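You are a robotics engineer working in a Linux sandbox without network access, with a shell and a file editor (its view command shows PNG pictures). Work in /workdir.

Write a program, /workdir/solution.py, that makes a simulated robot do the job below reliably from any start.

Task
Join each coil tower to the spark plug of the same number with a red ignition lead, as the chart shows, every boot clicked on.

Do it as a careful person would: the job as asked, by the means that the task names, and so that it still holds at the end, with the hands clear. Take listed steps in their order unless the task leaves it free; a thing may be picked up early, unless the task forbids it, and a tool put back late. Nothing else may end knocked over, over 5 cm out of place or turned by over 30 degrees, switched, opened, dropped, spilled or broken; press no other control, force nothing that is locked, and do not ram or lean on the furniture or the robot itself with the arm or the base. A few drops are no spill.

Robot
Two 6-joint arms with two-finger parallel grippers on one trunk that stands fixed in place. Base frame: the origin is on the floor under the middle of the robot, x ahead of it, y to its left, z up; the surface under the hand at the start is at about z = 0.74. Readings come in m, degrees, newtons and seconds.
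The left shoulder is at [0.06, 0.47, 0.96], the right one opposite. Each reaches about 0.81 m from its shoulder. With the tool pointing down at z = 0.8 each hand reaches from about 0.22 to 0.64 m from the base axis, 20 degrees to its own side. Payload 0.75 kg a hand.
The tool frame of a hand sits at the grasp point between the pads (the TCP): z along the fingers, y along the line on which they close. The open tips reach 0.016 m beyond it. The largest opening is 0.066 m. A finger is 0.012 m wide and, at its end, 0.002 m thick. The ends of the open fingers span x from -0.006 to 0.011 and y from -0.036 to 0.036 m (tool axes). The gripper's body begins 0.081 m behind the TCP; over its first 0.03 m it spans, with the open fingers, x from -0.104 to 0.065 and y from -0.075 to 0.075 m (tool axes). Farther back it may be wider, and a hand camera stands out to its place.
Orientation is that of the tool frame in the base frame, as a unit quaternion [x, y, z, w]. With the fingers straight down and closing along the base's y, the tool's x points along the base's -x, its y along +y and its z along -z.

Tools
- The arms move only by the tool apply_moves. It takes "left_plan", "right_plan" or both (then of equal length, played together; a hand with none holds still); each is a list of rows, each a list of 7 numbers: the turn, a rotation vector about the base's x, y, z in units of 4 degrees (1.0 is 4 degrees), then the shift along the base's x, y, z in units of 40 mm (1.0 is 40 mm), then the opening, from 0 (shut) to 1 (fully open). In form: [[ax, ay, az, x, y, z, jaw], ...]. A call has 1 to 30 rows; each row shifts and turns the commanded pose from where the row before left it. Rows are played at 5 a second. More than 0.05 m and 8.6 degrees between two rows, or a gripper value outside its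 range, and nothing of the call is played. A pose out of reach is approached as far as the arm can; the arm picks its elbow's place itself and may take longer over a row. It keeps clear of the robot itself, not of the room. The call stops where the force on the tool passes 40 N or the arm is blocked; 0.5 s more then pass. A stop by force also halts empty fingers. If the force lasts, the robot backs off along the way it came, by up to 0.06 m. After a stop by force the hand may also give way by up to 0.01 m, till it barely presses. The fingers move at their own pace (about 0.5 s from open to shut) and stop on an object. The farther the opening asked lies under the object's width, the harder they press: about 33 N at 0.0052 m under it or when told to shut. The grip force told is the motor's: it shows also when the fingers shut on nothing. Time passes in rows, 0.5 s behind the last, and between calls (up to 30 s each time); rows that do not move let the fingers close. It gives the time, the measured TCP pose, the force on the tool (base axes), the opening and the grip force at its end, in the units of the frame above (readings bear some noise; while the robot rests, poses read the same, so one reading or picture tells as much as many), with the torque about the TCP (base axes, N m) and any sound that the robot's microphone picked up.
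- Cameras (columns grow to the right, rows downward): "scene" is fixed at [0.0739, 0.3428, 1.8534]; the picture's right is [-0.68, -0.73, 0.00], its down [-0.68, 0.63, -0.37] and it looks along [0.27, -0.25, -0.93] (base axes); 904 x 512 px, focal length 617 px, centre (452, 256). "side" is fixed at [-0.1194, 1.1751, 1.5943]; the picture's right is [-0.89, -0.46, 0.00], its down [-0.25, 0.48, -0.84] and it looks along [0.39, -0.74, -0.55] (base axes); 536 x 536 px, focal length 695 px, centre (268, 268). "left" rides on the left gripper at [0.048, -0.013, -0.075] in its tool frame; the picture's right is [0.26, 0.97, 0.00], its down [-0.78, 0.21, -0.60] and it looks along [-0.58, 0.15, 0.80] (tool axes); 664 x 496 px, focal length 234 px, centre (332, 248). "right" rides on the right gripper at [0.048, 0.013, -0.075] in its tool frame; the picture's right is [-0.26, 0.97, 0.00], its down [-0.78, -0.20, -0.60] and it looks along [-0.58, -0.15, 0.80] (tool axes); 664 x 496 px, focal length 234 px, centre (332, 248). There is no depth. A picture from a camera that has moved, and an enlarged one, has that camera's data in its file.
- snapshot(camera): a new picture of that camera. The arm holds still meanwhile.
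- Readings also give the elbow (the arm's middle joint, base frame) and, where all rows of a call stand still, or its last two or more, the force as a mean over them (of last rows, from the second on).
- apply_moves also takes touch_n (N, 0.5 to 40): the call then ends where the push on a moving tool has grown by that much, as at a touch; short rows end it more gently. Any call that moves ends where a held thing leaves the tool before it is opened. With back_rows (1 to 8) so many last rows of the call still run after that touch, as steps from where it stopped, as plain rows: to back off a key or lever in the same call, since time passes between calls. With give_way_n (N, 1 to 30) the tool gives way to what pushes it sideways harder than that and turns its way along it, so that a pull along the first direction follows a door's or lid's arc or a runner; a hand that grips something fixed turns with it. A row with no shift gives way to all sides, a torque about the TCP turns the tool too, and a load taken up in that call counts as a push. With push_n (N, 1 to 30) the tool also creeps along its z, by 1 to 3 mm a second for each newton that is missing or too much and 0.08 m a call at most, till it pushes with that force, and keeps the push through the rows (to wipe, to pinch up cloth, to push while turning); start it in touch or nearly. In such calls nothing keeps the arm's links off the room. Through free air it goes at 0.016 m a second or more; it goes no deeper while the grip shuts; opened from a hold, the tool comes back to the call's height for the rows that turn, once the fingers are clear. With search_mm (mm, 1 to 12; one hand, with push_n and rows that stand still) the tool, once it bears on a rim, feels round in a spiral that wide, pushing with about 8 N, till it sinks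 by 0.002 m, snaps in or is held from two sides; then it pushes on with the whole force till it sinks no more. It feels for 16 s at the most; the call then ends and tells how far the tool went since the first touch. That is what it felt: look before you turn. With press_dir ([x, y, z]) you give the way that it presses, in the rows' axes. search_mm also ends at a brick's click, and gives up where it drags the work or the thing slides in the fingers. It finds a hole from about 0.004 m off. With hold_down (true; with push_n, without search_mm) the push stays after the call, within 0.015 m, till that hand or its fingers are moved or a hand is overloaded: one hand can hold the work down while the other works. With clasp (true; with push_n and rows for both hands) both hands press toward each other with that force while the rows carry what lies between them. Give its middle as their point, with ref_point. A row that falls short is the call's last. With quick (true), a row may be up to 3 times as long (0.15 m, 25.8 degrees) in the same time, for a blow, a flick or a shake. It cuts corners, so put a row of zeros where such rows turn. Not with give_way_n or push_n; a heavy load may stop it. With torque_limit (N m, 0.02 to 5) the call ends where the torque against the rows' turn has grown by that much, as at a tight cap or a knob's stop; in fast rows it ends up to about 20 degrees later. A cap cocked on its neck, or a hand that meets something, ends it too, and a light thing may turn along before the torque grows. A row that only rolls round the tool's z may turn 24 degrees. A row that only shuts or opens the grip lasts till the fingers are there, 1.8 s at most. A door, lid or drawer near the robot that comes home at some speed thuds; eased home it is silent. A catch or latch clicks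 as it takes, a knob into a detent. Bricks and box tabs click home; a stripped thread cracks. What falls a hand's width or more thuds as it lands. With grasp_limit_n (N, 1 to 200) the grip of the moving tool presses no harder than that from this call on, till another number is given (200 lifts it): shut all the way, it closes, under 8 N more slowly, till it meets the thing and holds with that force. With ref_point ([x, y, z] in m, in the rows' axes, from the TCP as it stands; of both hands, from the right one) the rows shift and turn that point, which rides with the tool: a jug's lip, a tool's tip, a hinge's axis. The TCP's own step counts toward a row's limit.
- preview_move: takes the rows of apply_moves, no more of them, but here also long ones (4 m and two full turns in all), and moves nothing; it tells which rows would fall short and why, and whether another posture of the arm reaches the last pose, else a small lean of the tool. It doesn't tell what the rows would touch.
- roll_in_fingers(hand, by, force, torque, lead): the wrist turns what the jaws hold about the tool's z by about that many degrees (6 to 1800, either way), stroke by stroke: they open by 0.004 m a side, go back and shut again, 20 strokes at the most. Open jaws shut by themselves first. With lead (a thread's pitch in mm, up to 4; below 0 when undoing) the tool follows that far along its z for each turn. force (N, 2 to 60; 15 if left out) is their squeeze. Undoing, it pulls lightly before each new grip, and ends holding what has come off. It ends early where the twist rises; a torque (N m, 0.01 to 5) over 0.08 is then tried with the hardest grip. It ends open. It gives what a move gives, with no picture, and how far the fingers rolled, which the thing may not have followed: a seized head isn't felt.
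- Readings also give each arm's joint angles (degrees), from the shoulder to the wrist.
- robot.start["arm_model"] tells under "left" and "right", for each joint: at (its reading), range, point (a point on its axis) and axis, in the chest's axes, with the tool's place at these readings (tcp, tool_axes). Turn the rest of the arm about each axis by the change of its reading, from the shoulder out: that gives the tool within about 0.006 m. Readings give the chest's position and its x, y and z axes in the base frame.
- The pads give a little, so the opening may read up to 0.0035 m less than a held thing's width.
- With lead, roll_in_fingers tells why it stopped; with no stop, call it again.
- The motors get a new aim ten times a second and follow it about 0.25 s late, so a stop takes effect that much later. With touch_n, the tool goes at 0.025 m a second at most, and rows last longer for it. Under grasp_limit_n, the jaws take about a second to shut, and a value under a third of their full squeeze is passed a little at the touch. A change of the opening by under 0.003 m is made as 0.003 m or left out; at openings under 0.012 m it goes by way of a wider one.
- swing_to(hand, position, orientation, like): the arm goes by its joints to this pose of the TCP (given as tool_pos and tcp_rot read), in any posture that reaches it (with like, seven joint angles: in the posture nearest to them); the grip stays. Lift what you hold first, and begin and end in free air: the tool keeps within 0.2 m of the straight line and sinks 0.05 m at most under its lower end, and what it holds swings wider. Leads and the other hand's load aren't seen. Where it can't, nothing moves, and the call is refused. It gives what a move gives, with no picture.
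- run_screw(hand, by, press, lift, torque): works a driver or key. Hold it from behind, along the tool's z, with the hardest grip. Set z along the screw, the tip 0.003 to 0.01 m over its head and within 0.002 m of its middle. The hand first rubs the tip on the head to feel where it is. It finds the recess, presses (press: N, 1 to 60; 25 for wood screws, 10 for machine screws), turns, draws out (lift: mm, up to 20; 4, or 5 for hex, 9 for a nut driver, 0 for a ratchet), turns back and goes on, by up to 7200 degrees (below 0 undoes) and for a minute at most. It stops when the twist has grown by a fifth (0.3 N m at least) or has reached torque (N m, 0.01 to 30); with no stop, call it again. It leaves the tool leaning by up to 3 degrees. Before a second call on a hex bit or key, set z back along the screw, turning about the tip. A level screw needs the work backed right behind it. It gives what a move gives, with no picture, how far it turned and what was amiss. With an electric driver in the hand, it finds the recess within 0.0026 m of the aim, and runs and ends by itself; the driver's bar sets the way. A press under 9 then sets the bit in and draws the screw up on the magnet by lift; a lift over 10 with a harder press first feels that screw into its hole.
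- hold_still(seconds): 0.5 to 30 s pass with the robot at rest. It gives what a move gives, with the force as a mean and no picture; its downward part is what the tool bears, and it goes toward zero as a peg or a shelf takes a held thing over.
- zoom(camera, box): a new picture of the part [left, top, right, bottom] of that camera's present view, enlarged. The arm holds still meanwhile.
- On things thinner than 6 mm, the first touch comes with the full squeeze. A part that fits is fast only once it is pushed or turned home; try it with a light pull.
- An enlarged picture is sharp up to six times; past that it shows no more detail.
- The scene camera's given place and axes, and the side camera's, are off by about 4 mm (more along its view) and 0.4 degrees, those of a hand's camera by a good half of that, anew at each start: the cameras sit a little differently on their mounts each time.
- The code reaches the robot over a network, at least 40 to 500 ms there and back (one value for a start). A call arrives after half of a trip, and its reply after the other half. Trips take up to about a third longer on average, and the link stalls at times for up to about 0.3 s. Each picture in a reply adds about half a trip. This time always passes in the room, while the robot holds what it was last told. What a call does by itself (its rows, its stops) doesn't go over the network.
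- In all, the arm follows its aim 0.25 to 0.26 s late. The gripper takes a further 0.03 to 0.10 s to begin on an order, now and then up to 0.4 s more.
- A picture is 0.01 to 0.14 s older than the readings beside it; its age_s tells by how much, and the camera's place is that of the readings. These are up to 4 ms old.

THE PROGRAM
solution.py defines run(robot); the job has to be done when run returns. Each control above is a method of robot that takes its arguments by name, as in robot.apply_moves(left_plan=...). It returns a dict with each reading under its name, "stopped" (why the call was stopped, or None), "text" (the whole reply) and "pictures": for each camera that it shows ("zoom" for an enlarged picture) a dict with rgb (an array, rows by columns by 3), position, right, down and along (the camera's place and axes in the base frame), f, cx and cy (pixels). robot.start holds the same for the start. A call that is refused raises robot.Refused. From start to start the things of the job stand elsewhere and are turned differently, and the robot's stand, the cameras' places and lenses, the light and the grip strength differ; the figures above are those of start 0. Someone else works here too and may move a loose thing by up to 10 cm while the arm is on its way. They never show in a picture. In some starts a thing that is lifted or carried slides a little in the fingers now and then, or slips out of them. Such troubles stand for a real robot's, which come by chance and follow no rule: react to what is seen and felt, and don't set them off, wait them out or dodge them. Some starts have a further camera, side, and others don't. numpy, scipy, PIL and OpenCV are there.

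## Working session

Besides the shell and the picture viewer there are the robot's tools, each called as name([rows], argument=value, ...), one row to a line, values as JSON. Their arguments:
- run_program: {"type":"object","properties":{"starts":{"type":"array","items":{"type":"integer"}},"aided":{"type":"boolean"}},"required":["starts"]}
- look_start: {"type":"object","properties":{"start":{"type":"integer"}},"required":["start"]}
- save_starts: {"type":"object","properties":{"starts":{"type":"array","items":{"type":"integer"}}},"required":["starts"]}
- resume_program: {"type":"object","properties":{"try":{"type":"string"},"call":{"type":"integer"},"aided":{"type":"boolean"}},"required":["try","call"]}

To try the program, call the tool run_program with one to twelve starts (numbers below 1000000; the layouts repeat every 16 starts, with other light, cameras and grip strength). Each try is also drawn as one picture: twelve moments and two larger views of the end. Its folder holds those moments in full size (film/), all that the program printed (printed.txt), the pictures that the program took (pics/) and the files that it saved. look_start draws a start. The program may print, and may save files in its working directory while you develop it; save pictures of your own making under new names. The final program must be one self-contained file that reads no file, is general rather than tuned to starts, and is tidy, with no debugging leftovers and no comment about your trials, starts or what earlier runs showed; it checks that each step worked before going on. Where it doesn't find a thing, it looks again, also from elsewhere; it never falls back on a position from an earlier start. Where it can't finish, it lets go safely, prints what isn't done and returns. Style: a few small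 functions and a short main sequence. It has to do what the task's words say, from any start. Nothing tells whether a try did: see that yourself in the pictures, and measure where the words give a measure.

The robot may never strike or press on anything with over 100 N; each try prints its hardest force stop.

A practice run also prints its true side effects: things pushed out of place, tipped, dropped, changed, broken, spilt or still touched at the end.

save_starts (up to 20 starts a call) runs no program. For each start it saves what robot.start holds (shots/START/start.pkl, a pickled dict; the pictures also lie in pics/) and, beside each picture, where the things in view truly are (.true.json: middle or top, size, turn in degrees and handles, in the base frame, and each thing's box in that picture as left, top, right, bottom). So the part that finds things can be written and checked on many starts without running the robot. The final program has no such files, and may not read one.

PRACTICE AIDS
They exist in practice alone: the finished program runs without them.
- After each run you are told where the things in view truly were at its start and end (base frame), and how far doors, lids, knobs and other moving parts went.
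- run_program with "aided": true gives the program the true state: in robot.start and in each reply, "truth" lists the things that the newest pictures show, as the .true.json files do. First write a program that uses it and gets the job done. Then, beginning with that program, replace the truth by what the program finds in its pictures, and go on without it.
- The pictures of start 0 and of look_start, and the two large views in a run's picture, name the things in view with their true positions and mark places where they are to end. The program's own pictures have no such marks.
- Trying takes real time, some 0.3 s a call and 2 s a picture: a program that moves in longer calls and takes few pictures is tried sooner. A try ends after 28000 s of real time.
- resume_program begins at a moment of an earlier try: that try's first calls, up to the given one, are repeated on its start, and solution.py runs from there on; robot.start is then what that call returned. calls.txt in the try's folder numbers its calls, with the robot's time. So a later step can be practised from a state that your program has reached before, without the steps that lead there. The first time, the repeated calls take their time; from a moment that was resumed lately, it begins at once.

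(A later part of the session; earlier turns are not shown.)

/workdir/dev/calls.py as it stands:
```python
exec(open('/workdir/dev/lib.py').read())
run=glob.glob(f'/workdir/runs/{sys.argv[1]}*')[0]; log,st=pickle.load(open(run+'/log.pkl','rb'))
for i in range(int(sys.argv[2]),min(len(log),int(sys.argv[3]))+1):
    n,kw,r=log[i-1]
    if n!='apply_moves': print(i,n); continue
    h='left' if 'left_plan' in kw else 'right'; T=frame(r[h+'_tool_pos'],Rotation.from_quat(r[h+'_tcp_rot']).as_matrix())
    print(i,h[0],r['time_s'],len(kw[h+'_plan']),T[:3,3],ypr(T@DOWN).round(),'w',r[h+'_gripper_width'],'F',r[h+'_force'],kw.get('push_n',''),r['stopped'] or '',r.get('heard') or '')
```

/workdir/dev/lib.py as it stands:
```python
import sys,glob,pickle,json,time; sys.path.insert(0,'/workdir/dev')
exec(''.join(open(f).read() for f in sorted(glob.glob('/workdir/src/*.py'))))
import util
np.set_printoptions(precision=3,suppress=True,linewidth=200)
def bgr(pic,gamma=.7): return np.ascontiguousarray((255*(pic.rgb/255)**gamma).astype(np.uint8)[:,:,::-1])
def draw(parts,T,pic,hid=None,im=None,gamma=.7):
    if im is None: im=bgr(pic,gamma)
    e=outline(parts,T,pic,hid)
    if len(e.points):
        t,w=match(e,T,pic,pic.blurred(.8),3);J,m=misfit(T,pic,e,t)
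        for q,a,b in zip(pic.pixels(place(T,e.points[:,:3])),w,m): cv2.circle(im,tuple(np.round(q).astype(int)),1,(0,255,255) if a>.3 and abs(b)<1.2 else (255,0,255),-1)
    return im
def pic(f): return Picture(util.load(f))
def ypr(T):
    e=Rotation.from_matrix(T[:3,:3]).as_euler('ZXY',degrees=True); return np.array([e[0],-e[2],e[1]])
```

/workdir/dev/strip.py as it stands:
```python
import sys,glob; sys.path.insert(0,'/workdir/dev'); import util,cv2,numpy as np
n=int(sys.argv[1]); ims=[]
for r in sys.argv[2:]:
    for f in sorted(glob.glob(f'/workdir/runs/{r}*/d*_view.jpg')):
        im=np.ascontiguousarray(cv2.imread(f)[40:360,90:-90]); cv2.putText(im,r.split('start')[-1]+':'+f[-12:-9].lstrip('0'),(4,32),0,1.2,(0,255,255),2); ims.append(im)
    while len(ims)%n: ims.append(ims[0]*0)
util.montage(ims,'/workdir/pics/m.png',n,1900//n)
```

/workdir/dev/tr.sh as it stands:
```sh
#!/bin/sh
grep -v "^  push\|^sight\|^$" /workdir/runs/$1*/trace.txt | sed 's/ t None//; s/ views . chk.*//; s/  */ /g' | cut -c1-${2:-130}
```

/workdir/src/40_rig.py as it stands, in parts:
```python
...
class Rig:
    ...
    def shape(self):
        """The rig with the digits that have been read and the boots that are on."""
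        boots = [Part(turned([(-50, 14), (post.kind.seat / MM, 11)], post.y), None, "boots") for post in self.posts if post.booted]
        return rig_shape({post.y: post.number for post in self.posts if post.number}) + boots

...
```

```bash
cd /workdir; python3 dev/calls.py 030_start79 29 40 | cut -c1-260; dev/tr.sh 030_start79 150 | head -150
```

```text
29 l 619.7 2 [0.505 0.091 0.8  ] [-0. 23. -2.] w 0.0187 F [18.8, 1.9, 7.3]   
30 l 620.9 2 [0.504 0.091 0.8  ] [-1. 23. -2.] w 0.0187 F [20.8, -0.4, 7.5]   
31 l 622.2 2 [0.489 0.088 0.795] [-1. 21. -1.] w 0.0187 F [10.0, 6.4, 10.4]   pop
32 l 623.6 3 [0.436 0.066 0.775] [-4. 18.  0.] w 0.0187 F [7.0, -4.7, 0.6]   
33 l 625.8 7 [0.447 0.066 0.78 ] [-5. 20. -0.] w 0.0187 F [-16.9, 1.3, 0.3]   
34 l 626.9 2 [0.467 0.093 0.79 ] [-0. 22. -1.] w 0.0187 F [4.4, -6.6, -0.4]   
35 l 628.4 3 [0.437 0.1   0.795] [ 0. 23. -1.] w 0.0187 F [7.5, -5.2, -0.4]   
36 l 629.3 1 [0.438 0.098 0.795] [ 0. 23. -2.] w 0.0187 F [4.1, -0.7, 0.6]   
37 l 631.2 5 [0.438 0.099 0.777] [-0. 24. -2.] w 0.0187 F [2.2, 0.5, 5.4]   
38 l 633.6 8 [0.438 0.099 0.777] [-0. 24. -2.] w 0.0187 F [3.3, 0.2, 3.7] 2  
39 l 635.0 1 [0.439 0.099 0.777] [-0. 24. -2.] w 0.0293 F [-0.2, -0.2, 0.5]   
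40 l 636.9 5 [0.413 0.098 0.802] [ 0. 22. -1.] w 0.0298 F [3.8, -4.7, -3.4]   
VIEW 1 call 15 t1.00 p0.99 t1.00 p0.99 p0.37
partner 2 [48.8 4.3] totals [62.4 0. 55.7] len 0.504
TAKE_OFF tower 1
grasp l tower 1 c 0 wish [0.47 0.41] [0.53 0.1 ] [ 0. 22. 0.] LAY [0.47 0.42] 45.0
the left hand falls short
VIEW 3 call 47 t1.00 p0.99 p0.97 t0.82
partner leads 0.0:#2[-0.32 -0.37] 0.2:#1[0.16 0.14]
grasp l plug 1 c 1.7 wish [ 0.46 -0.04] [0.47 0.11] [30. 22. 0.] LAY [ 0.45 -0.04] -30.0
lying 4 0.92 0.85 [ 3.2 -1.2 0.3] [ 1.7 -2.6 0. ] False
down 53 [ 2. -2.3 10.5] [-0.1 -0.1 -0.3] z 0.7695 w 0.0295 [-0.9 -0.7 3.2]
lifted 55 z 0.824 w 0.0103 [ 0.1 -0.2 -4.2]
VIEW 5 call 70 t1.00 p0.99 p0.98 t0.50
partner leads -2.0:#2[-0.32 -0.37] 0.2:#1[0.17 0.04]
grasp l tower 1 c 0.5 [0.44 0.14] [38. 22. 0.] SEAT
lying 6 0.76 0.83 [12.4 -7.7 9.3] [-8.2 11.5 -0.4] True
down 80 [7. 1.1 7.9] [-0. 0.2 0.3] z 0.7737 w 0.0295 [-3.5 6.7 3.7]
STOP 82 stopped in row 3 (left hand): the held thing left the tool; the commanded pose is now the measured one
stopped in row 3 (left hand): the held thing left the tool; the commanded pose is now the measured one
VIEW 7 call 91 t1.00 p0.99 p0.99 t0.61
partner leads -2.3:#2[-0.32 -0.37] 0.3:#1[0.17 0.04]
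grasp l tower 1 c 0.5 [0.43 0.15] [52. 22. 0.] SEAT
lying 8 0.69 0.77 [ 8.2 -13.3 10. ] [-19.7 6.4 0.3] True
down 101 [7.7 1.2 8.3] [0.4 0.4 0. ] z 0.7768 w 0.0298 [-4.3 5.1 4.5]
STOP 103 stopped in row 4 (left hand): the held thing left the tool; the commanded pose is now the measured one
stopped in row 4 (left hand): the held thing left the tool; the commanded pose is now the measured one
VIEW 9 call 112 t1.00 p0.98 p0.94 t0.60
partner leads -2.3:#2[-0.32 -0.37] 0.7:#1[0.17 0.05]
grasp l tower 1 c 0.1 [0.44 0.14] [38. 22. 0.] SEAT
lying 10 0.78 0.86 [11.5 -5. 8.6] [-6.4 11.9 0.3] True
down 122 [ 7.5 -1.2 9.3] [ 0.2 0.4 -0.2] z 0.7743 w 0.0295 [-4.1 7.2 4.6]
STOP 124 stopped in row 3 (left hand): the held thing left the tool; the commanded pose is now the measured one
stopped in row 3 (left hand): the held thing left the tool; the commanded pose is now the measured one
VIEW 11 call 133 t1.00 p0.99 p0.96 t0.59
partner leads -1.4:#2[-0.32 -0.37] -1.2:#1[0.17 0.05]
grasp l tower 1 c 0.0 [0.44 0.14] [38. 22. 0.] SEAT
lying 12 0.78 0.86 [ 9.4 -5.6 8.5] [-6.7 10.9 0.4] True
down 143 [7.5 1.6 8.3] [-0.4 0.2 0.4] z 0.7736 w 0.0298 [-2.7 6.2 4.6]
STOP 145 stopped in row 3 (left hand): the held thing left the tool; the commanded pose is now the measured one
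stopped in row 3 (left hand): the held thing left the tool; the commanded pose is now the measured one
VIEW 13 call 154 t1.00 p0.99 p0.95 t0.65
partner leads -0.7:#2[-0.32 -0.37] 1.4:#1[0.18 0.06]
grasp l plug 1 c 2.1 wish [ 0.46 -0.04] [0.49 0.03] [-0. 30. 10.] LAY [ 0.45 -0.04] -30.0
lying 14 0.87 0.78 [4.4 0.5 2.2] [ 2.4 -3.8 0.1] False
down 160 [ 2.4 -0.9 3. ] [-0.2 0.2 -0.3] z 0.7649 w 0.03 [-3. 2.6 3.4]
lifted 162 z 0.8231 w 0.0118 [-0.2 -0.5 -3.5]
VIEW 15 call 177 p1.00 t1.00 p0.98 t0.63
partner leads -2.9:#2[-0.32 -0.37] 0.7:#1[0.17 0.06]
grasp l plug 1 c 1.1 wish [ 0.46 -0.04] [0.47 0.03] [ 8. 30. 0.] LAY [ 0.45 -0.03] -15.0
lying 16 0.86 0.87 [ 2.9 -1.4 0.8] [-1.5 -3.4 -0. ] False
down 183 [ 2.9 -1.7 4.4] [-0.2 -0.1 -0.3] z 0.7651 w 0.0298 [-4.4 6.2 4. ]
lifted 185 z 0.8251 w 0.0106 [-0.3 0.4 -4. ]
VIEW 17 call 200 t1.00 p0.99 p0.98 t0.45
partner leads 0.1:#2[-0.32 -0.37] 0.1:#1[0.17 0.06]
grasp r plug 2 c -0.6 [ 0.51 -0.4 ] [30. 10. 0.] SEAT
lying 18 0.91 0.87 [1.8 3.8 1.5] [3.2 1. 0. ] False
down 207 [ 0. -0.6 0.2] [-0. 0.1 0. ] z 0.7582 w 0.03 [-4.1 -0.6 4.5]
lifted 209 z 0.8332 w 0.011 [ 0.7 -0.4 -3. ]
held 19 0.75 0.78 [-0.9 -0.1 1.8] [ 0.2 2. -0. ] 0.0
aim 20 plug 2 0.55 [1.1 0.2 0.5] [-0. 0.1 0.1]
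VIEW 21 call 255 t1.00 p0.89 t1.00 p0.99
partner 22 [45.7] totals [41.3 0. ] len 0.456
TAKE_OFF plug 2
grasp r plug 2 c -0.6 wish [ 0.47 -0.47] [ 0.54 -0.11] [ 0. 22. 0.] LAY [ 0.47 -0.46] -45.0
the boot does not come off plug 2
VIEW 23 call 293 t1.00 p0.86 t1.00 p0.92
partner 24 [46.] totals [41.1 0. ] len 0.456
TAKE_OFF plug 2
grasp r plug 2 c -0.6 wish [ 0.47 -0.47] [ 0.54 -0.11] [ 0. 22. 0.] LAY [ 0.47 -0.46] -45.0
VIEW 25 call 344 p1.00 t0.96 p0.85 p1.00 t0.97 p0.93
partner leads -1.9:#2[-0.17 -0.4 ] 0.2:#1[0.06]
grasp r plug 1 c 0.4 [0.49 0.04] [ 8. 30. 0.] SEAT
lying 26 0.9 0.85 [-1.6 1.1 0.1] [ 1.7 -3.4 0.3] True
down 354 [ 6.6 -3. 9.2] [-0.4 0.2 -0.4] z 0.7703 w 0.0302 [-4.7 -7.8 4.8]
lifted 356 z 0.8219 w 0.0094 [ 0.3 1.2 -3.1]
STOP 357 stopped in row 2 (right hand): the held thing left the tool; the commanded pose is now the measured one
stopped in row 2 (right hand): the held thing left the tool; the commanded pose is now the measured one
VIEW 27 call 376 p1.00 t0.96 p0.64 p0.99 t0.97 p0.89
partner leads -1.9:#2[-0.17 -0.4 ] 0.2:#1[0.07]
grasp r plug 1 c 0.6 [0.48 0.04] [ 8. 30. 0.] SEAT
lying 28 0.93 0.84 [-1. 2.3 -0.8] [ 4. -2.9 -0. ] True
down 386 [10. -1.2 10.3] [-0.1 0.8 0.4] z 0.7718 w 0.0298 [2.4 1.6 3.7]
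lifted 388 z 0.8188 w 0.0082 [-0.4 0.4 -2.6]
STOP 390 stopped in row 6 (right hand): the held thing left the tool; the commanded pose is now the measured one
stopped in row 6 (right hand): the held thing left the tool; the commanded pose is now the measured one
VIEW 29 call 399 p1.00 p0.98 t0.97 t0.64
partner leads -1.6:#2[-0.17 -0.4 ] 0.3:#1[0.16 0.06]
grasp l plug 1 c 1.8 wish [ 0.46 -0.04] [0.47 0.03] [15. 22. 0.] LAY [ 0.45 -0.04] -30.0
lying 30 0.9 0.91 [ 1.7 -2.8 0.9] [-2.6 -3.1 0.1] False
down 405 [-0.8 -1. -1.8] [-0.7 -0.1 -0.1] z 0.758 w 0.0298 [-5.1 8.1 4.8]
lifted 407 z 0.8217 w 0.011 [-0.6 1.3 -2.9]
VIEW 31 call 422 p1.00 t0.97 t0.70 p0.65
partner leads -2.7:#2[-0.17 -0.4 ] -0.3:#1[0.16 0.08]
grasp l plug 1 c 2.7 wish [ 0.46 -0.04] [0.46 0.05] [15. 22. 0.] LAY [ 0.45 -0.03] -15.0
lying 32 0.84 0.88 [4.5 1.1 0.4] [ 4.4 -3.2 -0. ] True
down 432 [ 8. -3.5 14. ] [ 0.3 0.5 -0.9] z 0.7752 w 0.0298 [ 1. -1.2 4.6]
lifted 434 z 0.8227 w 0.0 [-0.3 -0.3 -2.8]
the grasp failed
VIEW 33 call 443 p1.00 t0.97 t0.67 p0.60
partner leads -0.9:#2[-0.17 -0.4 ] -0.2:#1[0.15 0.08]
grasp r plug 1 c 2.2 wish [ 0.46 -0.04] [0.44 0.05] [15. 22. 10.] LAY [ 0.47 -0.04] -15.0
lying 34 0.67 0.68 [11.5 3.7 6.1] [ 4.9 -7.7 -0.3] True
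down 453 [-1.1 -1.7 -5.6] [0. 0.2 0.2] z 0.7616 w 0.03 [-0.4 -0.4 1.7]
lifted 455 z 0.8069 w 0.0115 [ 5. 2.7 -9.1]
STOP 457 stopped in row 6 (right hand): the force on the tool passed its limit at 40 N (the readings are from after the stop); the commanded pose is n
stopped in row 6 (right hand): the force on the tool passed its limit at 40 N (the readings are from after the stop); the commanded pose is now the me
VIEW 35 call 470 p1.00 t0.97 t0.89 p0.75
partner leads -1.2:#2[-0.17 -0.4 ] -0.5:#1[0.13 0.07]
grasp l plug 1 c 2.2 wish [ 0.46 -0.04] [0.46 0.05] [22. 30. 0.] LAY [ 0.45 -0.04] -30.0
lying 36 0.65 0.77 [ 8.5 -1.2 -1.2] [ 0.9 -3.1 0. ] True
down 480 [11.7 -1. 9.2] [ 0.5 0.2 -0.4] z 0.7718 w 0.03 [ 1.8 -2.6 4.3]
lifted 482 z 0.8188 w 0.0089 [-1.1 -1.2 -3.8]
STOP 486 stopped in row 7 (left hand): the held thing left the tool; the commanded pose is now the measured one
stopped in row 7 (left hand): the held thing left the tool; the commanded pose is now the measured one
VIEW 37 call 495 p0.99 t0.97 t0.87 p0.57
partner leads -2.3:#2[-0.17 -0.4 ] -1.4:#1[0.14 0.08]
grasp l plug 1 c 1.6 wish [ 0.46 -0.04] [0.45 0.05] [22. 30. 0.] LAY [ 0.45 -0.03] -15.0
lying 38 0.64 0.82 [ 2.7 -1.1 4.2] [ 0.6 -7.8 0.1] True
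down 505 [-0.2 0.3 -5.6] [-0.1 -0.1 -0. ] z 0.7607 w 0.03 [-2.7 4.9 1.3]
lifted 507 z 0.8146 w 0.0113 [ 0.6 0.4 -8.7]
VIEW 39 call 522 t1.00 p1.00 t0.96 p0.73
partner leads -3.3:#2[-0.17 -0.4 ] -0.9:#1[0.17 0.1 ]
grasp l plug 1 c 1.9 wish [ 0.46 -0.04] [0.43 0.07] [38. 22. 0.] LAY [ 0.45 -0.03] -15.0
lying 40 0.88 0.9 [-0.2 -0.7 1.7] [-3.6 1.8 -0.2] True
down 532 [ 8.4 -1.1 10.2] [0.3 0.5 0.1] z 0.7705 w 0.0298 [ 1.2 -0.5 5.1]
lifted 534 z 0.8232 w 0.0084 [ 1. 0.4 -4.5]
STOP 535 stopped in row 3 (left hand): the held thing left the tool; the commanded pose is now the measured one
stopped in row 3 (left hand): the held thing left the tool; the commanded pose is now the measured one
VIEW 41 call 544 t1.00 p1.00 t0.97 p0.95
partner leads 0.1:#2[-0.17 -0.4 ] 1.2:#1[0.17 0.11]
grasp l plug 1 c 2.3 wish [ 0.46 -0.04] [0.43 0.09] [-135. -15. 0.] LAY [ 0.44 -0.03] -15.0
lying 42 0.9 0.88 [-1. -2.6 1. ] [-3. -4.6 0.1] True
down 555 [-3.2 -0.4 9. ] [ 0. -0. 0.2] z 0.7691 w 0.0298 [-1.4 3.4 3.1]
lifted 557 z 0.8233 w 0.0089 [ 0.4 0.1 -4.2]
STOP 561 stopped in row 7 (left hand): the held thing left the tool; the commanded pose is now the measured one
stopped in row 7 (left hand): the held thing left the tool; the commanded pose is now the measured one
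VIEW 43 call 571 t1.00 p1.00 t0.97 p0.96
partner leads -1.3:#2[-0.17 -0.4 ] -1.8:#1[0.16 0.11]
grasp r tower 2 c 2.0 wish [0.46 0.03] [ 0.32 -0.19] [68. -0. 0.] LAY [ 0.44 -0.04] 30.0
lying 44 0.81 0.93 [-2.3 -1.7 2. ] [-4.3 -1.4 0. ] False
down 577 [-0.4 -1.2 2.4] [-0.1 -0.1 -0.1] z 0.7624 w 0.03 [-0.9 -2.1 2.3]
lifted 579 z 0.8371 w 0.0187 [-0.3 0.2 -4. ]
VIEW 45 call 594 t1.00 t1.00 p0.99 p0.94
partner leads -0.4:#2[-0.02 -0.38] -1.8:#1[0.16 0.11]
grasp r tower 2 c 1.4 wish [0.46 0.03] [ 0.44 -0.04] [ 38. 22. -10.] LAY [0.47 0.02] 30.0
lying 46 0.82 0.88 [ 0.9 -1.5 0.5] [ 0.3 -13.7 0.1] False
down 600 [ 0.9 0.7 -4.1] [ 0.3 -0.3 -0. ] z 0.7591 w 0.0295 [-4.3 -3.9 4.4]
lifted 602 z 0.8251 w 0.019 [ 0.1 -0.1 -2.5]
VIEW 47 call 617 t1.00 p1.00 t1.00 p0.92
partner leads -2.4:#2[ 0.04 -0.29] -2.6:#1[0.16 0.11]
grasp r plug 2 c -0.7 [ 0.41 -0.32] [-52. 10. 0.] SEAT
```

```bash
cd /workdir; dev/tr.sh 030_start79 130 | sed -n '150,290p' | grep -v "^lying\|^down\|^lifted\|^held\|^aim"; python3 dev/strip.py 7 030_start79
```

```text
grasp r plug 2 c -0.7 [ 0.41 -0.32] [-52. 10. 0.] SEAT
VIEW 51 call 660 t1.00 t1.00 p0.93
partner 52 [3.4 4. ] totals [ 0. 4.1 56.6] len 0.492
grasp r tower 2 c 0.1 [ 0.48 -0.01] [15. 22. 0.] SEAT
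the boot does not lie right in the fingers
VIEW 55 call 685 t1.00 p0.69 t0.44
partner 56 [4.2 4. ] totals [ 0.3 0. 56. ] len 0.48
grasp l tower 2 c 2.9 wish [0.43 0.13] [0.43 0.07] [45. 22. 0.] LAY [0.41 0.17] 15.0
the grasp failed
VIEW 58 call 716 t1.00 p0.93 t1.00 p0.93
partner 59 [4.1] totals [1.7 0. ] len 0.504
TAKE_OFF plug 2
grasp r plug 2 c 2.9 wish [ 0.47 -0.47] [ 0.54 -0.11] [ 0. 22. 0.] LAY [ 0.47 -0.46] -45.0
the boot does not come off plug 2
VIEW 60 call 744 t1.00 p0.92 t0.47
partner 61 [4.5 3.6] totals [ 1.4 0. 56.4] len 0.498
grasp r tower 2 c 0.3 [0.44 0.05] [ 30. 30. -10.] SEAT
the boot lies out of the hand's way
VIEW 63 call 754 t1.00 p0.93 t0.47
partner 64 [4.3 3.2] totals [ 1.5 0. 56.8] len 0.492
grasp r tower 2 c 0.4 [0.44 0.05] [30. 30. 10.] SEAT
the grasp failed
VIEW 66 call 775 t1.00 p0.68 t0.40
partner 67 [4.3 3.4] totals [ 1.4 0. 56.6] len 0.498
TAKE_OFF plug 2
grasp r plug 2 c 1.4 wish [ 0.47 -0.47] [ 0.54 -0.11] [ 0. 22. 0.] LAY [ 0.47 -0.46] -45.0
VIEW 68 call 814 t1.00 p0.99 p0.94 t0.91
partner leads -1.9:#2[-0.15 -0.42] 0.2:#1[0.16 0.1 ]
grasp l plug 1 c 2.0 wish [ 0.46 -0.04] [0.42 0.08] [38. 22. 0.] LAY [ 0.45 -0.04] -30.0
VIEW 70 call 841 t1.00 p0.98 t0.91 p0.71
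partner leads 0.1:#2[-0.15 -0.42] 0.2:#1[0.15 0.12]
grasp l plug 1 c 2.2 wish [ 0.46 -0.04] [0.41 0.09] [45. 22. 0.] LAY [ 0.45 -0.04] -30.0
VIEW 72 call 868 t1.00 p0.99 p0.93 t0.91
partner leads -2.0:#2[-0.15 -0.42] 0.6:#1[0.15 0.1 ]
grasp l plug 1 c 2.0 wish [ 0.46 -0.04] [0.41 0.07] [30. 22. 0.] LAY [ 0.45 -0.03] -15.0
VIEW 74 call 895 t1.00 p0.99 p0.93 t0.90
partner leads -2.0:#2[-0.15 -0.42] -0.2:#1[0.14 0.1 ]
grasp l plug 1 c 2.0 wish [ 0.46 -0.04] [0.41 0.07] [30. 22. 0.] LAY [ 0.45 -0.03] -30.0
VIEW 76 call 922 t1.00 p0.99 t0.90 p0.76
partner leads -1.4:#2[-0.15 -0.42] 0.2:#1[0.15 0.04]
grasp l tower 1 c 0.7 [0.24 0.12] [82. 10. 22.] SEAT
VIEW 80 call 972 p0.99 t0.92 p0.99 t0.92
partner 81 [51.5] totals [49.7 0. ] len 0.444
TAKE_OFF tower 1
grasp l tower 1 c 0.7 wish [0.47 0.41] [0.53 0.1 ] [ 0. 22. 0.] LAY [0.47 0.42] 45.0
the lead is caught
VIEW 82 call 1008 p1.00 p1.00 t0.99 t0.99
partner leads 0.1:#2[-0.15 -0.42] 0.2:#1[0.25 0.2 ]
grasp l plug 1 c 1.1 wish [ 0.46 -0.04] [0.34 0.17] [75. 22. 0.] LAY [ 0.45 -0.04] -30.0
the left hand falls short
VIEW 83 call 1017 p1.00 t0.99 t0.99 p0.98
partner leads 0.1:#2[-0.15 -0.42] 0.2:#1[0.25 0.2 ]
grasp l plug 1 c 1.5 wish [ 0.46 -0.04] [0.34 0.17] [75. 22. 0.] LAY [ 0.45 -0.04] -30.0
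VIEW 85 call 1040 p0.99 t0.99 p0.98 t0.92
partner leads -1.3:#2[-0.15 -0.42] 0.2:#1[0.25 0.02]
grasp l tower 1 c -0.1 [0.32 0.23] [75. 22. 0.] SEAT
VIEW 89 call 1080 p0.98 p0.98 t0.92
partner 90 [49.8 6.9] totals [61.2 0. 53.1] len 0.456
grasp r plug 1 c 0.1 [ 0.43 -0.01] [-22. 22. 0.] SEAT
STOP 1110 stopped in row 2 (right hand): the arm was blocked; the commanded pose is now the measured one
VIEW 94 call 1120 p0.98 t0.89
partner leads 0.1:#2[-0.15 -0.42]
grasp r tower 2 c 1.1 wish [0.46 0.03] [ 0.41 -0.18] [38. 22. 0.] LAY [0.4 0.05] 45.0
VIEW 96 call 1143 p1.00 t0.99
partner leads 0.2:#2[ 0.07 -0.32]
grasp r plug 2 c 0.0 [ 0.43 -0.34] [-45. 22. 0.] SEAT
VIEW 100 call 1188 t0.88
partner 101 [3.4] totals [ 0. 56.6] len 0.504
grasp l tower 2 c 1.0 [0.33 0.04] [60. 22. 0.] SEAT
All four leads are clicked on.
```

View /workdir/pics/m.png

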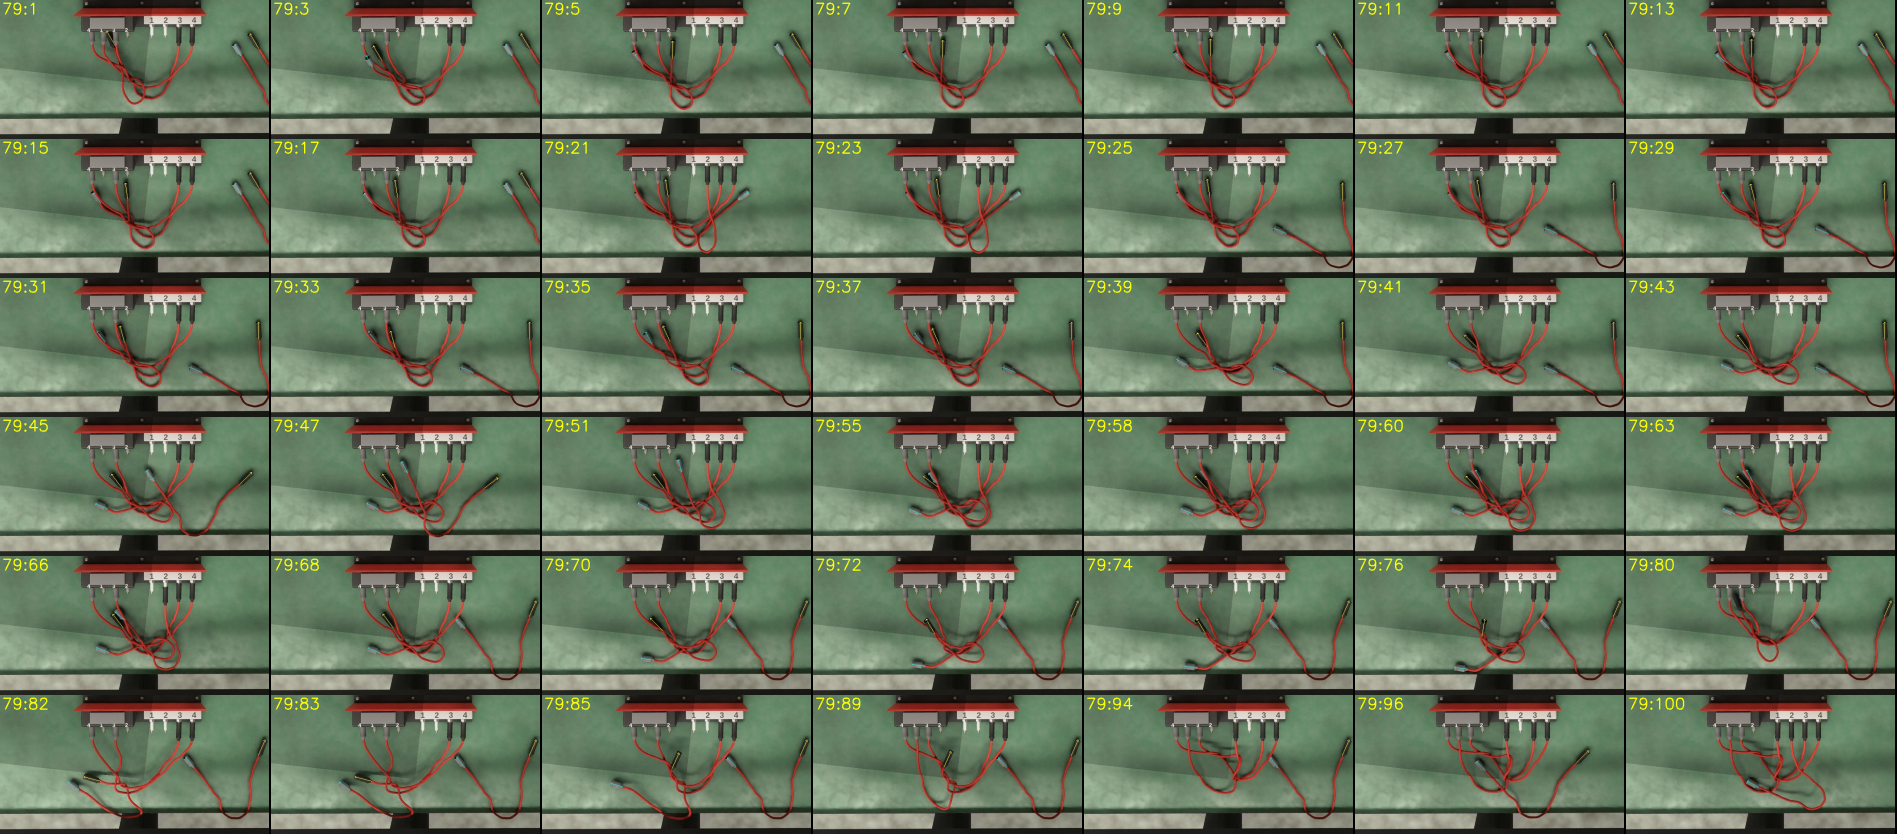

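```bash
cd /workdir; ls runs/030_start79 | grep -E "d02[12]|d05[89]|d08[01]"; python3 - <<'E'
import cv2,glob,numpy as np
fs=[sorted(glob.glob(f'/workdir/runs/030_start79/d{n:03d}_*'))[0] for n in (21,22,58,59)]
ims=[cv2.imread(f) for f in fs]
print([i.shape for i in ims])
h=520
ims=[cv2.resize(i,(int(i.shape[1]*h/i.shape[0]),h)) for i in ims]
w=max(i.shape[1] for i in ims)
ims=[np.pad(i,((0,0),(0,w-i.shape[1]),(0,0))) for i in ims]
cv2.imwrite('/workdir/pics/m.png',np.vstack([np.hstack(ims[:2]),np.hstack(ims[2:])]))
E
cat dev/full.py
```

```text
d021_view.jpg
d022_partner.jpg
d058_view.jpg
d059_partner.jpg
d080_view.jpg
d081_partner.jpg
[(370, 800, 3), (370, 800, 3), (370, 800, 3), (370, 800, 3)]
def paint(o):
    L = o.layers; grid = np.mgrid[:520, :1040].transpose(1, 2, 0) * CELL + CORNER; im = np.zeros((520, 1040, 3), np.uint8)
    for p, h in o.views[::-1]:
        px = p.pixels(np.dstack([grid, np.full(grid.shape[:2], LEAD_LEVEL)])); m = p.holds(px, -1); im[m] = sample(p.rgb, px)[m][:, ::-1]
    c = lambda p: tuple(int(v) for v in np.round((np.asarray(p)[:2] - CORNER) / CELL)[::-1])
    for b in o.boots: cv2.arrowedLine(im, c(place(b.pose, [-b.kind.length, 0, 0])), c(b.pose[:3, 3]), (255, 255, 0) if b.kind is GREY else (0, 255, 255), 1)
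    return im, c
def crop(im): return np.ascontiguousarray(im[::-1, ::-1][130:500, 120:-120])
S = {'boots': []}
def note2(what, *a):
    if what == 'boot': S['boots'].append(f'{a[0].name[0]}{a[2].max():.2f}')
    if what == 'view':
        view, robot = a; im, c = paint(view)
        print('\nVIEW', dbg(crop(im), 'view'), 'call', len(robot.log), 't', robot.log[-1][2].get('time_s'), ' '.join(S['boots']), 'views', len(view.views), 'chk', *S.get('chk', [])); S['boots'] = []; S['chk'] = []
    if what == 'partner':
        view, ends, other, costs, totals = a; im, c = paint(view)
        n = 0
        for i, e in enumerate(ends if other else []):
            j = np.argmin(totals[:-1]) if i == 0 else costs[i].argmin()
            cv2.polylines(im, [np.array([c(q) for q in view.dev[id(e), j]])], False, (255, 255, 255) if i == 0 else (255, 0, 0), 1)
            if i == 0: n = (len(view.dev[id(e), j]) - 1) * STEP
        print('partner', dbg(crop(im), 'partner'), np.round(costs[0], 1), 'totals', np.round(np.array(totals) - min(totals), 1), 'len', round(n, 3))
    if what == 'check' and (a[0].booted or a[1] > .2): S.setdefault('chk', []).append(f"{'+' if a[0].booted else '-'}{a[1]:.2f}")
    if what == 'grasp':
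        S['cost'] = a[0]
    if what == 'goal':
        g, post, goal = a; B = goal @ g.held
        print('grasp', g.hand.name[0], post, 'c', round(S.get('cost', 0), 1), f'back {g.back:.2f}' if g.back else '', '' if g.errand.wish is None else f'wish {np.round(g.errand.wish[:2], 2)}', np.round(g.errand.boot.pose[:2, 3], 2), ypr(g.tool @ DOWN).round(), 'SEAT' if g.seats else f'LAY {np.round(B[:2, 3], 2)} {ypr(B)[0]}')
    if what == 'leads':
        print('partner leads', *[f"{u:.1f}:#{p['tower'].number}{np.round(ys, 2)}" for (u, l, p), ys in zip(*a)])
    if what == 'fit':
        tag, shape, guess, score, fit, pic, hid, extra = a
        print(tag, dbg(draw(shape, fit.pose, pic, hid), tag), round(score, 2), round(fit.share, 2), rel(guess, fit.pose), extra)
    if what == 'pose':
        tag, h, goal = a; print(tag, len(h.robot.log), rel(goal @ DOWN, h.pose @ DOWN) if tag == 'down' else '', 'z', round(h.pose[2, 3], 4), 'w', h.opening, h.reading('force'))
    if what == 'aim':
        rig, post, fit, pic, hid = a; P = frame([0, post.y * MM, 0])
        print('aim', dbg(draw(rig.shape(), fit.pose, pic, hid), 'aim'), post, round(fit.share, 2), rel(rig.pose @ P, fit.pose @ P))
    if what == 'push':
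        f, h, post, held = a; B = inv(post.pose) @ h.pose @ held
        print('  push', len(h.robot.log), f, np.round(B[:3, 3] * 1000, 1), ypr(B), h.reading('force'), h.opening, h.reply.get('heard') or '')
def experiment(robot): real_run(robot)
def experiment(robot):
    import sys, io
    out, sys.stdout = sys.stdout, io.StringIO()
    try: real_run(robot)
    finally:
        text, sys.stdout = sys.stdout.getvalue(), out
        open('trace.txt', 'w').write(text)
        keep = [l[:60] for l in text.split('\n') if l and not l.lstrip().startswith(('sight', 'VIEW', 'grasp ', 'lying', 'down', 'lifted', 'held', 'aim', 'push', 'partner'))]
        print('views', text.count('VIEW'), 'snaps', text.count(' snap'), '|', ' | '.join(keep[-12:]))
        import re
        print('snap at', *[m for m in re.findall(r'push \d+ (\d+) .* snap', text)], '| held by tail', text.count('PRESS_ON'))
_press_on = press_on
def press_on(post): print('PRESS_ON', post); _press_on(post)
_take_off = take_off
def take_off(rig, view, post): print('TAKE_OFF', post); _take_off(rig, view, post)
```

View /workdir/pics/m.png

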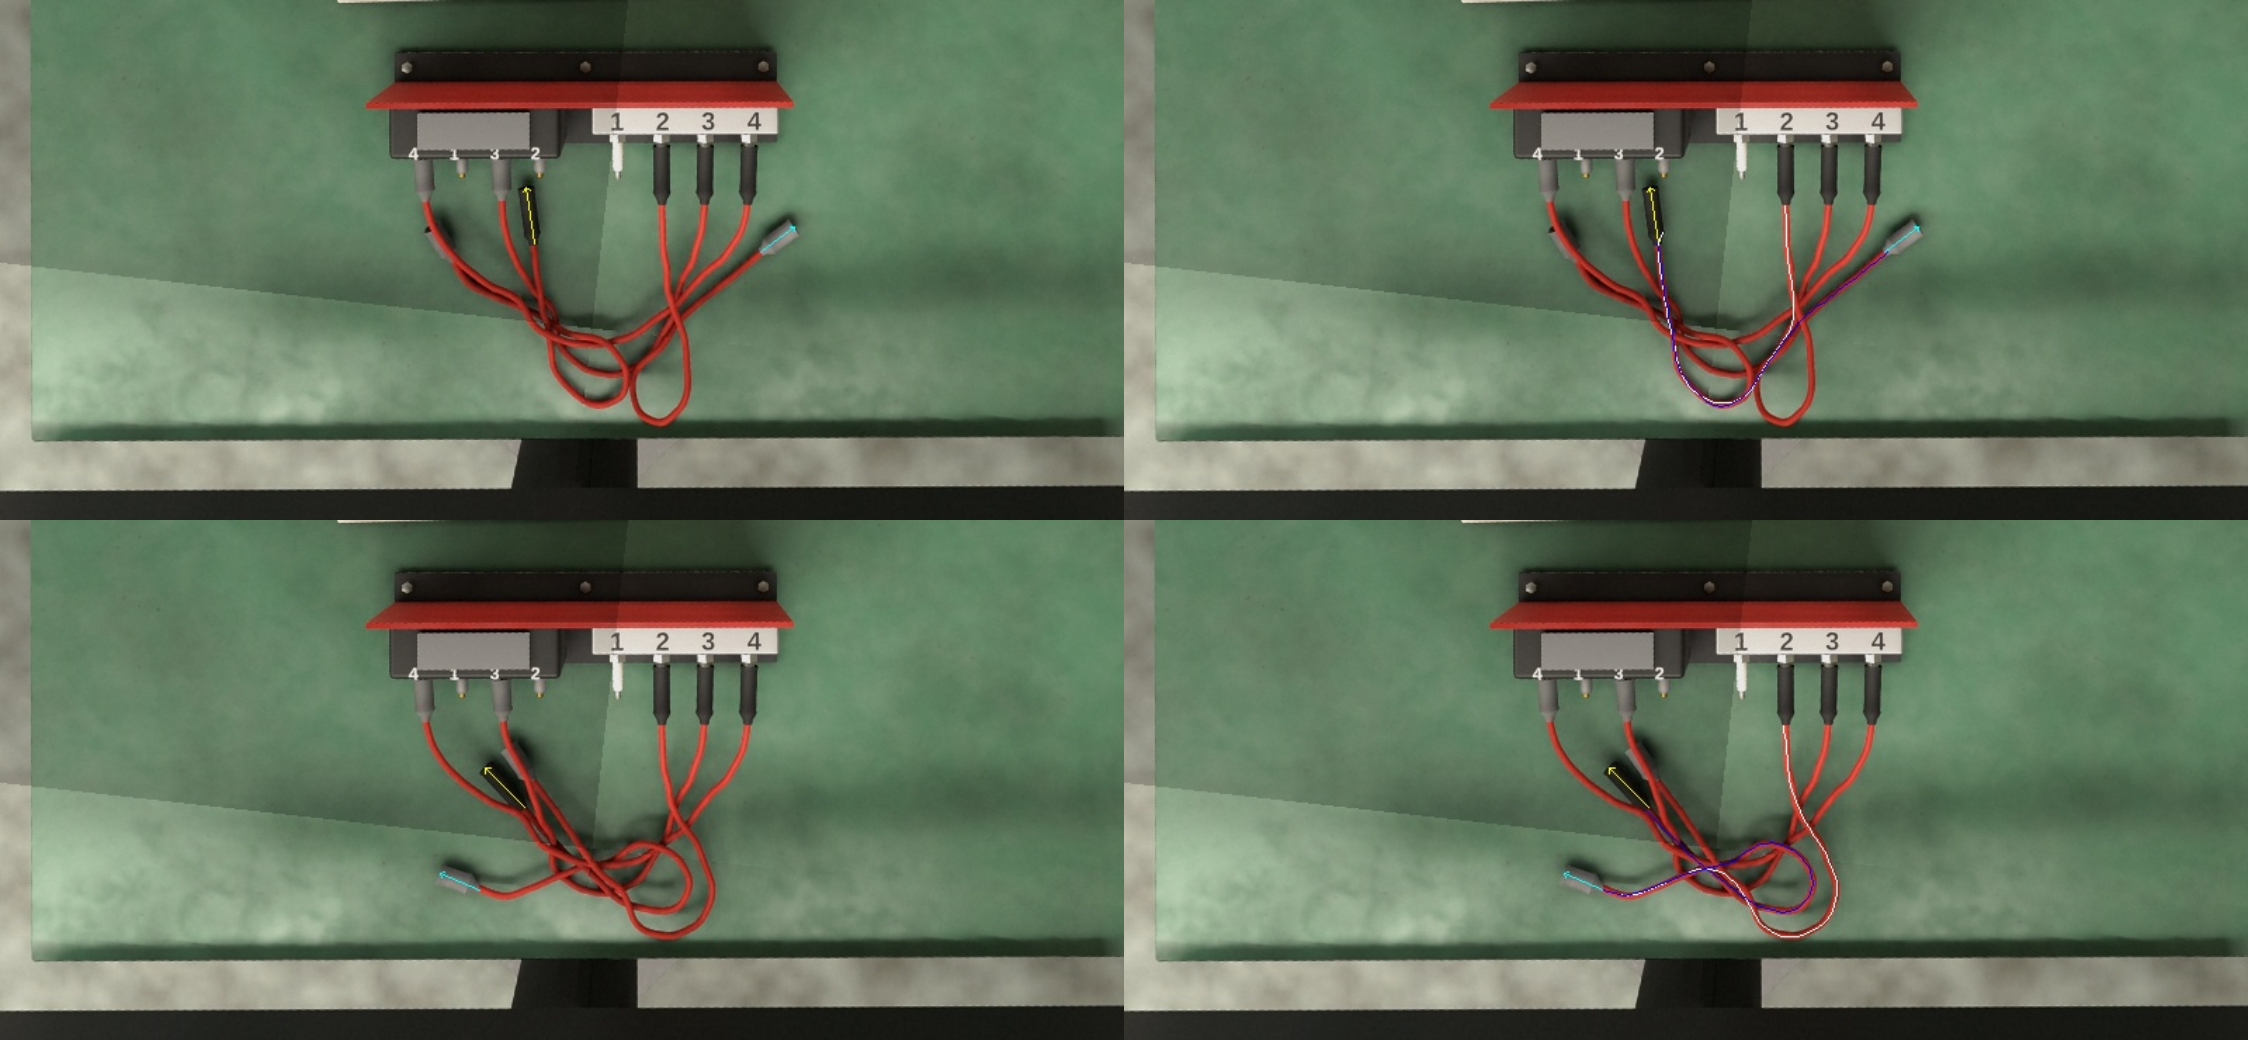

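```bash
cd /workdir; python3 dev/calls.py 030_start79 988 1002 | cut -c1-200; python3 dev/calls.py 030_start79 1008 1012 | cut -c1-200;  python3 dev/calls.py 030_start79 792 803 | cut -c1-200; cat dev/state.py dev/dump.py dev/res.py dev/index.py dev/t21.py
```

```text
988 l 2092.4 2 [0.46  0.066 0.786] [-3. 19. -1.] w 0.0187 F [7.6, 6.4, 3.9]   pop
989 l 2094.6 7 [0.487 0.08  0.791] [-2. 21. -2.] w 0.0187 F [-8.7, 1.2, 0.2]   
990 l 2096.2 4 [0.449 0.096 0.794] [-0. 22. -2.] w 0.0187 F [5.8, -4.6, -0.5]   
991 l 2098.7 9 [0.359 0.075 0.944] [-11.  33.  -2.] w 0.0187 F [3.6, -5.5, -2.3]   
992 l 2100.6 5 [0.357 0.079 1.034] [-22.  42.  -2.] w 0.0187 F [3.1, -5.2, -3.8]   
993 l 2102.5 6 [0.35  0.091 1.131] [-33.  51.  -1.] w 0.0187 F [0.0, -3.4, -6.8]   
994 l 2104.5 6 [0.359 0.107 1.224] [-41.  62.  -1.] w 0.0187 F [1.8, -6.2, -10.0]   
995 l 2106.6 6 [0.367 0.14  1.329] [-49.  72.  -2.] w 0.0187 F [2.5, -5.9, -11.3]   
996 l 2109.1 9 [0.363 0.293 1.335] [-32.  72.  -3.] w 0.0187 F [9.6, -18.9, -13.1]   
997 l 2110.1 1 [0.362 0.295 1.336] [-32.  73.  -3.] w 0.0187 F [10.0, -18.4, -12.4]   
998 l 2117.4 28 [0.343 0.327 1.104] [-28.  80.  -1.] w 0.0187 F [-1.1, -1.1, 1.6]   
999 l 2118.4 1 [0.343 0.327 1.103] [-28.  80.  -0.] w 0.0298 F [0.5, 0.5, 0.9]   thud
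1000 l 2121.1 5 [0.304 0.346 1.113] [-28.  80.  -0.] w 0.0298 F [1.3, -1.4, 0.5]   
1001 l 2122.6 9 [0.304 0.347 1.111] [-28.  79.  -0.] w 0.0658 F [0.1, 0.7, 0.7]   
1002 l 2123.9 9 [0.305 0.348 1.107] [-27.  78.  -1.] w 0.0658 F [-0.4, 0.8, -1.4]   
1008 zoom
1009 l 2129.8 14 [0.304 0.346 1.101] [-27.  77.  -1.] w 0.0298 F [-1.5, 0.7, -1.4]   
1010 l 2130.7 9 [0.305 0.345 1.099] [-27.  76.  -1.] w 0.0298 F [-0.8, 0.6, -2.8]   
1011 l 2133.3 8 [0.294 0.249 0.98 ] [-1. 17. -0.] w 0.0298 F [-3.4, 3.2, -1.9]   
1012 l 2135.4 7 [0.065 0.195 1.001] [-0. 11. -2.] w 0.0298 F [0.1, 3.3, -2.9]   
792 r 1780.4 3 [ 0.441 -0.119  0.79 ] [ 4. 22. -4.] w 0.0168 F [4.7, 5.1, -0.4]   
793 r 1782.9 9 [ 0.367 -0.11   0.945] [14. 32. -2.] w 0.0168 F [2.4, 4.9, -1.4]   
794 r 1784.8 5 [ 0.365 -0.115  1.038] [23. 42. -4.] w 0.0168 F [2.8, 4.4, -1.0]   
795 r 1786.5 5 [ 0.362 -0.127  1.131] [33. 51. -4.] w 0.0168 F [0.3, 1.5, -3.3]   
796 r 1788.5 6 [ 0.369 -0.142  1.232] [40. 61. -5.] w 0.0168 F [-0.7, 0.8, -2.8]   
797 r 1790.5 6 [ 0.366 -0.178  1.329] [46. 71. -4.] w 0.0168 F [0.1, 0.3, -3.8]   
798 r 1793.1 9 [ 0.364 -0.349  1.339] [23. 74. -5.] w 0.0168 F [2.5, 2.1, 4.0]   
799 r 1796.5 13 [ 0.358 -0.384  1.086] [ 9. 47. -5.] w 0.0168 F [-0.6, 0.9, 0.7]   
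800 r 1799.3 10 [ 0.361 -0.447  0.919] [ 3. 30. -5.] w 0.0168 F [0.5, 0.7, 1.6]   
801 r 1802.0 10 [ 0.44  -0.451  0.839] [-41.  23.  -5.] w 0.0168 F [-3.9, -1.3, 1.2]   
802 r 1804.0 6 [ 0.449 -0.444  0.784] [-41.  23.  -2.] w 0.0168 F [0.6, 0.8, 2.1]   
803 r 1805.6 4 [ 0.445 -0.447  0.766] [-41.  23.  -3.] w 0.0168 F [0.0, 0.1, 4.0]   
def load_state(run, call, robot):
    st = pickle.load(open(f'/workdir/dev/states/{run}.pkl', 'rb'))[call]; K = {k.name: k for k in KINDS}
    hands = [Hand(robot, n) for n in ('left', 'right')]; rig = Rig(); rig.pose = st['rig']
    rig.posts = [Post(k, y, rig.pose, hands) for k in KINDS for y in k.posts]
    for p, s in zip(rig.posts, st['posts']): p.number, p.booted, p.clicked = s
    for h, s in zip(hands, st['hands']): h.__dict__.update(s)
    rig.resting = {k: [Boot(K[n], p) for n, p in v] for k, v in st['resting'].items()}
    view = Overview.__new__(Overview); view.__dict__.update({k: np.float32(v) for k, v in st['view'].items()}); view.boots = [Boot(K[n], p) for n, p in st['boots']]
    return hands, rig, view
"""dump.py RUN...: replays runs, saves the state at each survey to /workdir/dev/states/RUN.pkl"""
from replay import *
os.makedirs('/workdir/dev/states',exist_ok=True)
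for run in sys.argv[1:]:
    r=Fake(run); ns={}; exec(open(r.run+'/solution.py').read(),ns); ns['note']=lambda *a:None; out={}
    S=ns['survey']
    def survey(robot,hands,rig):
        st=dict(call=len(r.log),rig=rig.pose,posts=[(p.number,p.booted,p.clicked) for p in rig.posts],
            resting={k:[(b.kind.name,b.pose) for b in v] for k,v in getattr(rig,'resting',{}).items()},
            hands=[{k:getattr(h,k) for k in('offsets','doubt','mount','trim','jaw','reply') if hasattr(h,k)} for h in hands])
        for h in st['hands']: h['reply']={k:v for k,v in h['reply'].items() if k!='pictures'}
        v=S(robot,hands,rig); st['view']={k:getattr(v,k) for k in('eye','layers','toll','table')}
        for k in('layers','toll','table'): st['view'][k]=st['view'][k].astype(np.float16)
        st['boots']=[(b.kind.name,b.pose) for b in v.boots]; out[len(r.log)]=st
        return v
    ns['survey']=survey
    with contextlib.suppress(Done), contextlib.redirect_stdout(io.StringIO()): ns['real_run'](r)
    pickle.dump(out,open(f'/workdir/dev/states/{run}.pkl','wb')); print(run,list(out),flush=True)
exec(open('/workdir/dev/full.py').read()); exec(open('/workdir/dev/state.py').read())
_experiment = experiment
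def experiment(robot):
    global Hand, Rig
    import sys; sys.path.insert(0, '/workdir/dev'); from replay import Fake
    now = robot.start; key = np.r_[now['left_tool_pos'], now['right_tool_pos'], now['time_s'] / 1e4]
    idx = pickle.load(open('/workdir/dev/states/index.pkl', 'rb'))
    run, call = min(idx, key=lambda k: norm(np.r_[idx[k][1], idx[k][2] / 1e4] - key)); print('resumed', run, call)
    robot.start = Fake(run).start
    hands, rig, _ = load_state(run, call, robot)
    for h in hands: h.reply = now
    Hand, Rig = (lambda r, n: hands[n == 'right']), (lambda: rig)
    _experiment(robot)
import pickle,glob,os
idx={}
for f in sorted(glob.glob('/workdir/dev/states/0*.pkl')):
    run=os.path.basename(f)[:-4]; log,_=pickle.load(open(f'/workdir/runs/{run}/log.pkl','rb'))
    for k,st in pickle.load(open(f,'rb')).items():
        c=max(i for i in range(st['call']) if log[i][0]=='apply_moves'); r=log[c][2]
        idx[run,k]=(c+1,list(r['left_tool_pos'])+list(r['right_tool_pos']),r['time_s'])
pickle.dump(idx,open('/workdir/dev/states/index.pkl','wb'))
import sys
for a in sys.argv[1:]: run,k=a.split(':'); print(a,'-> call',idx[run,int(k)][0])
exec(open('/workdir/dev/lib.py').read()); exec(open('/workdir/dev/state.py').read())
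from replay import Fake; import os
S={}
def note(w,*a):
    S[w]=a
    if w=='goal':
        g,post,goal=a; B=goal@g.held; e=g.errand
        print(g.hand.name[0],post,'c',round(S.get('grasp',[0])[0],1),f'back {g.back:.2f}' if g.back else '',np.round(e.boot.pose[:2,3],2),ypr(g.tool@DOWN).round(),'SEAT' if g.seats else f'LAY {np.round(B[:2,3],2)} {ypr(B)[0]:.0f}','' if e.wish is None else f'wish {np.round(e.wish[:2],2)}',end=' '); raise Trouble('')
_t=take_off
def take_off(*a): print('TAKE_OFF',end=' '); _t(*a)
for arg in sys.argv[1:]:
    run,*calls=arg.split(':'); robot=Fake(run)
    for call in map(int,calls) if calls else pickle.load(open(f'/workdir/dev/states/{run}.pkl','rb')):
        hands,rig,view=load_state(run,call,robot); survey=lambda *a:view; t=time.time(); print(run[-2:],call,end=' ')
        try: advance(robot,hands,rig,int(os.environ.get("IDLE",0)))
        except Trouble as e: print(e,f'{time.time()-t:.0f}s')
```

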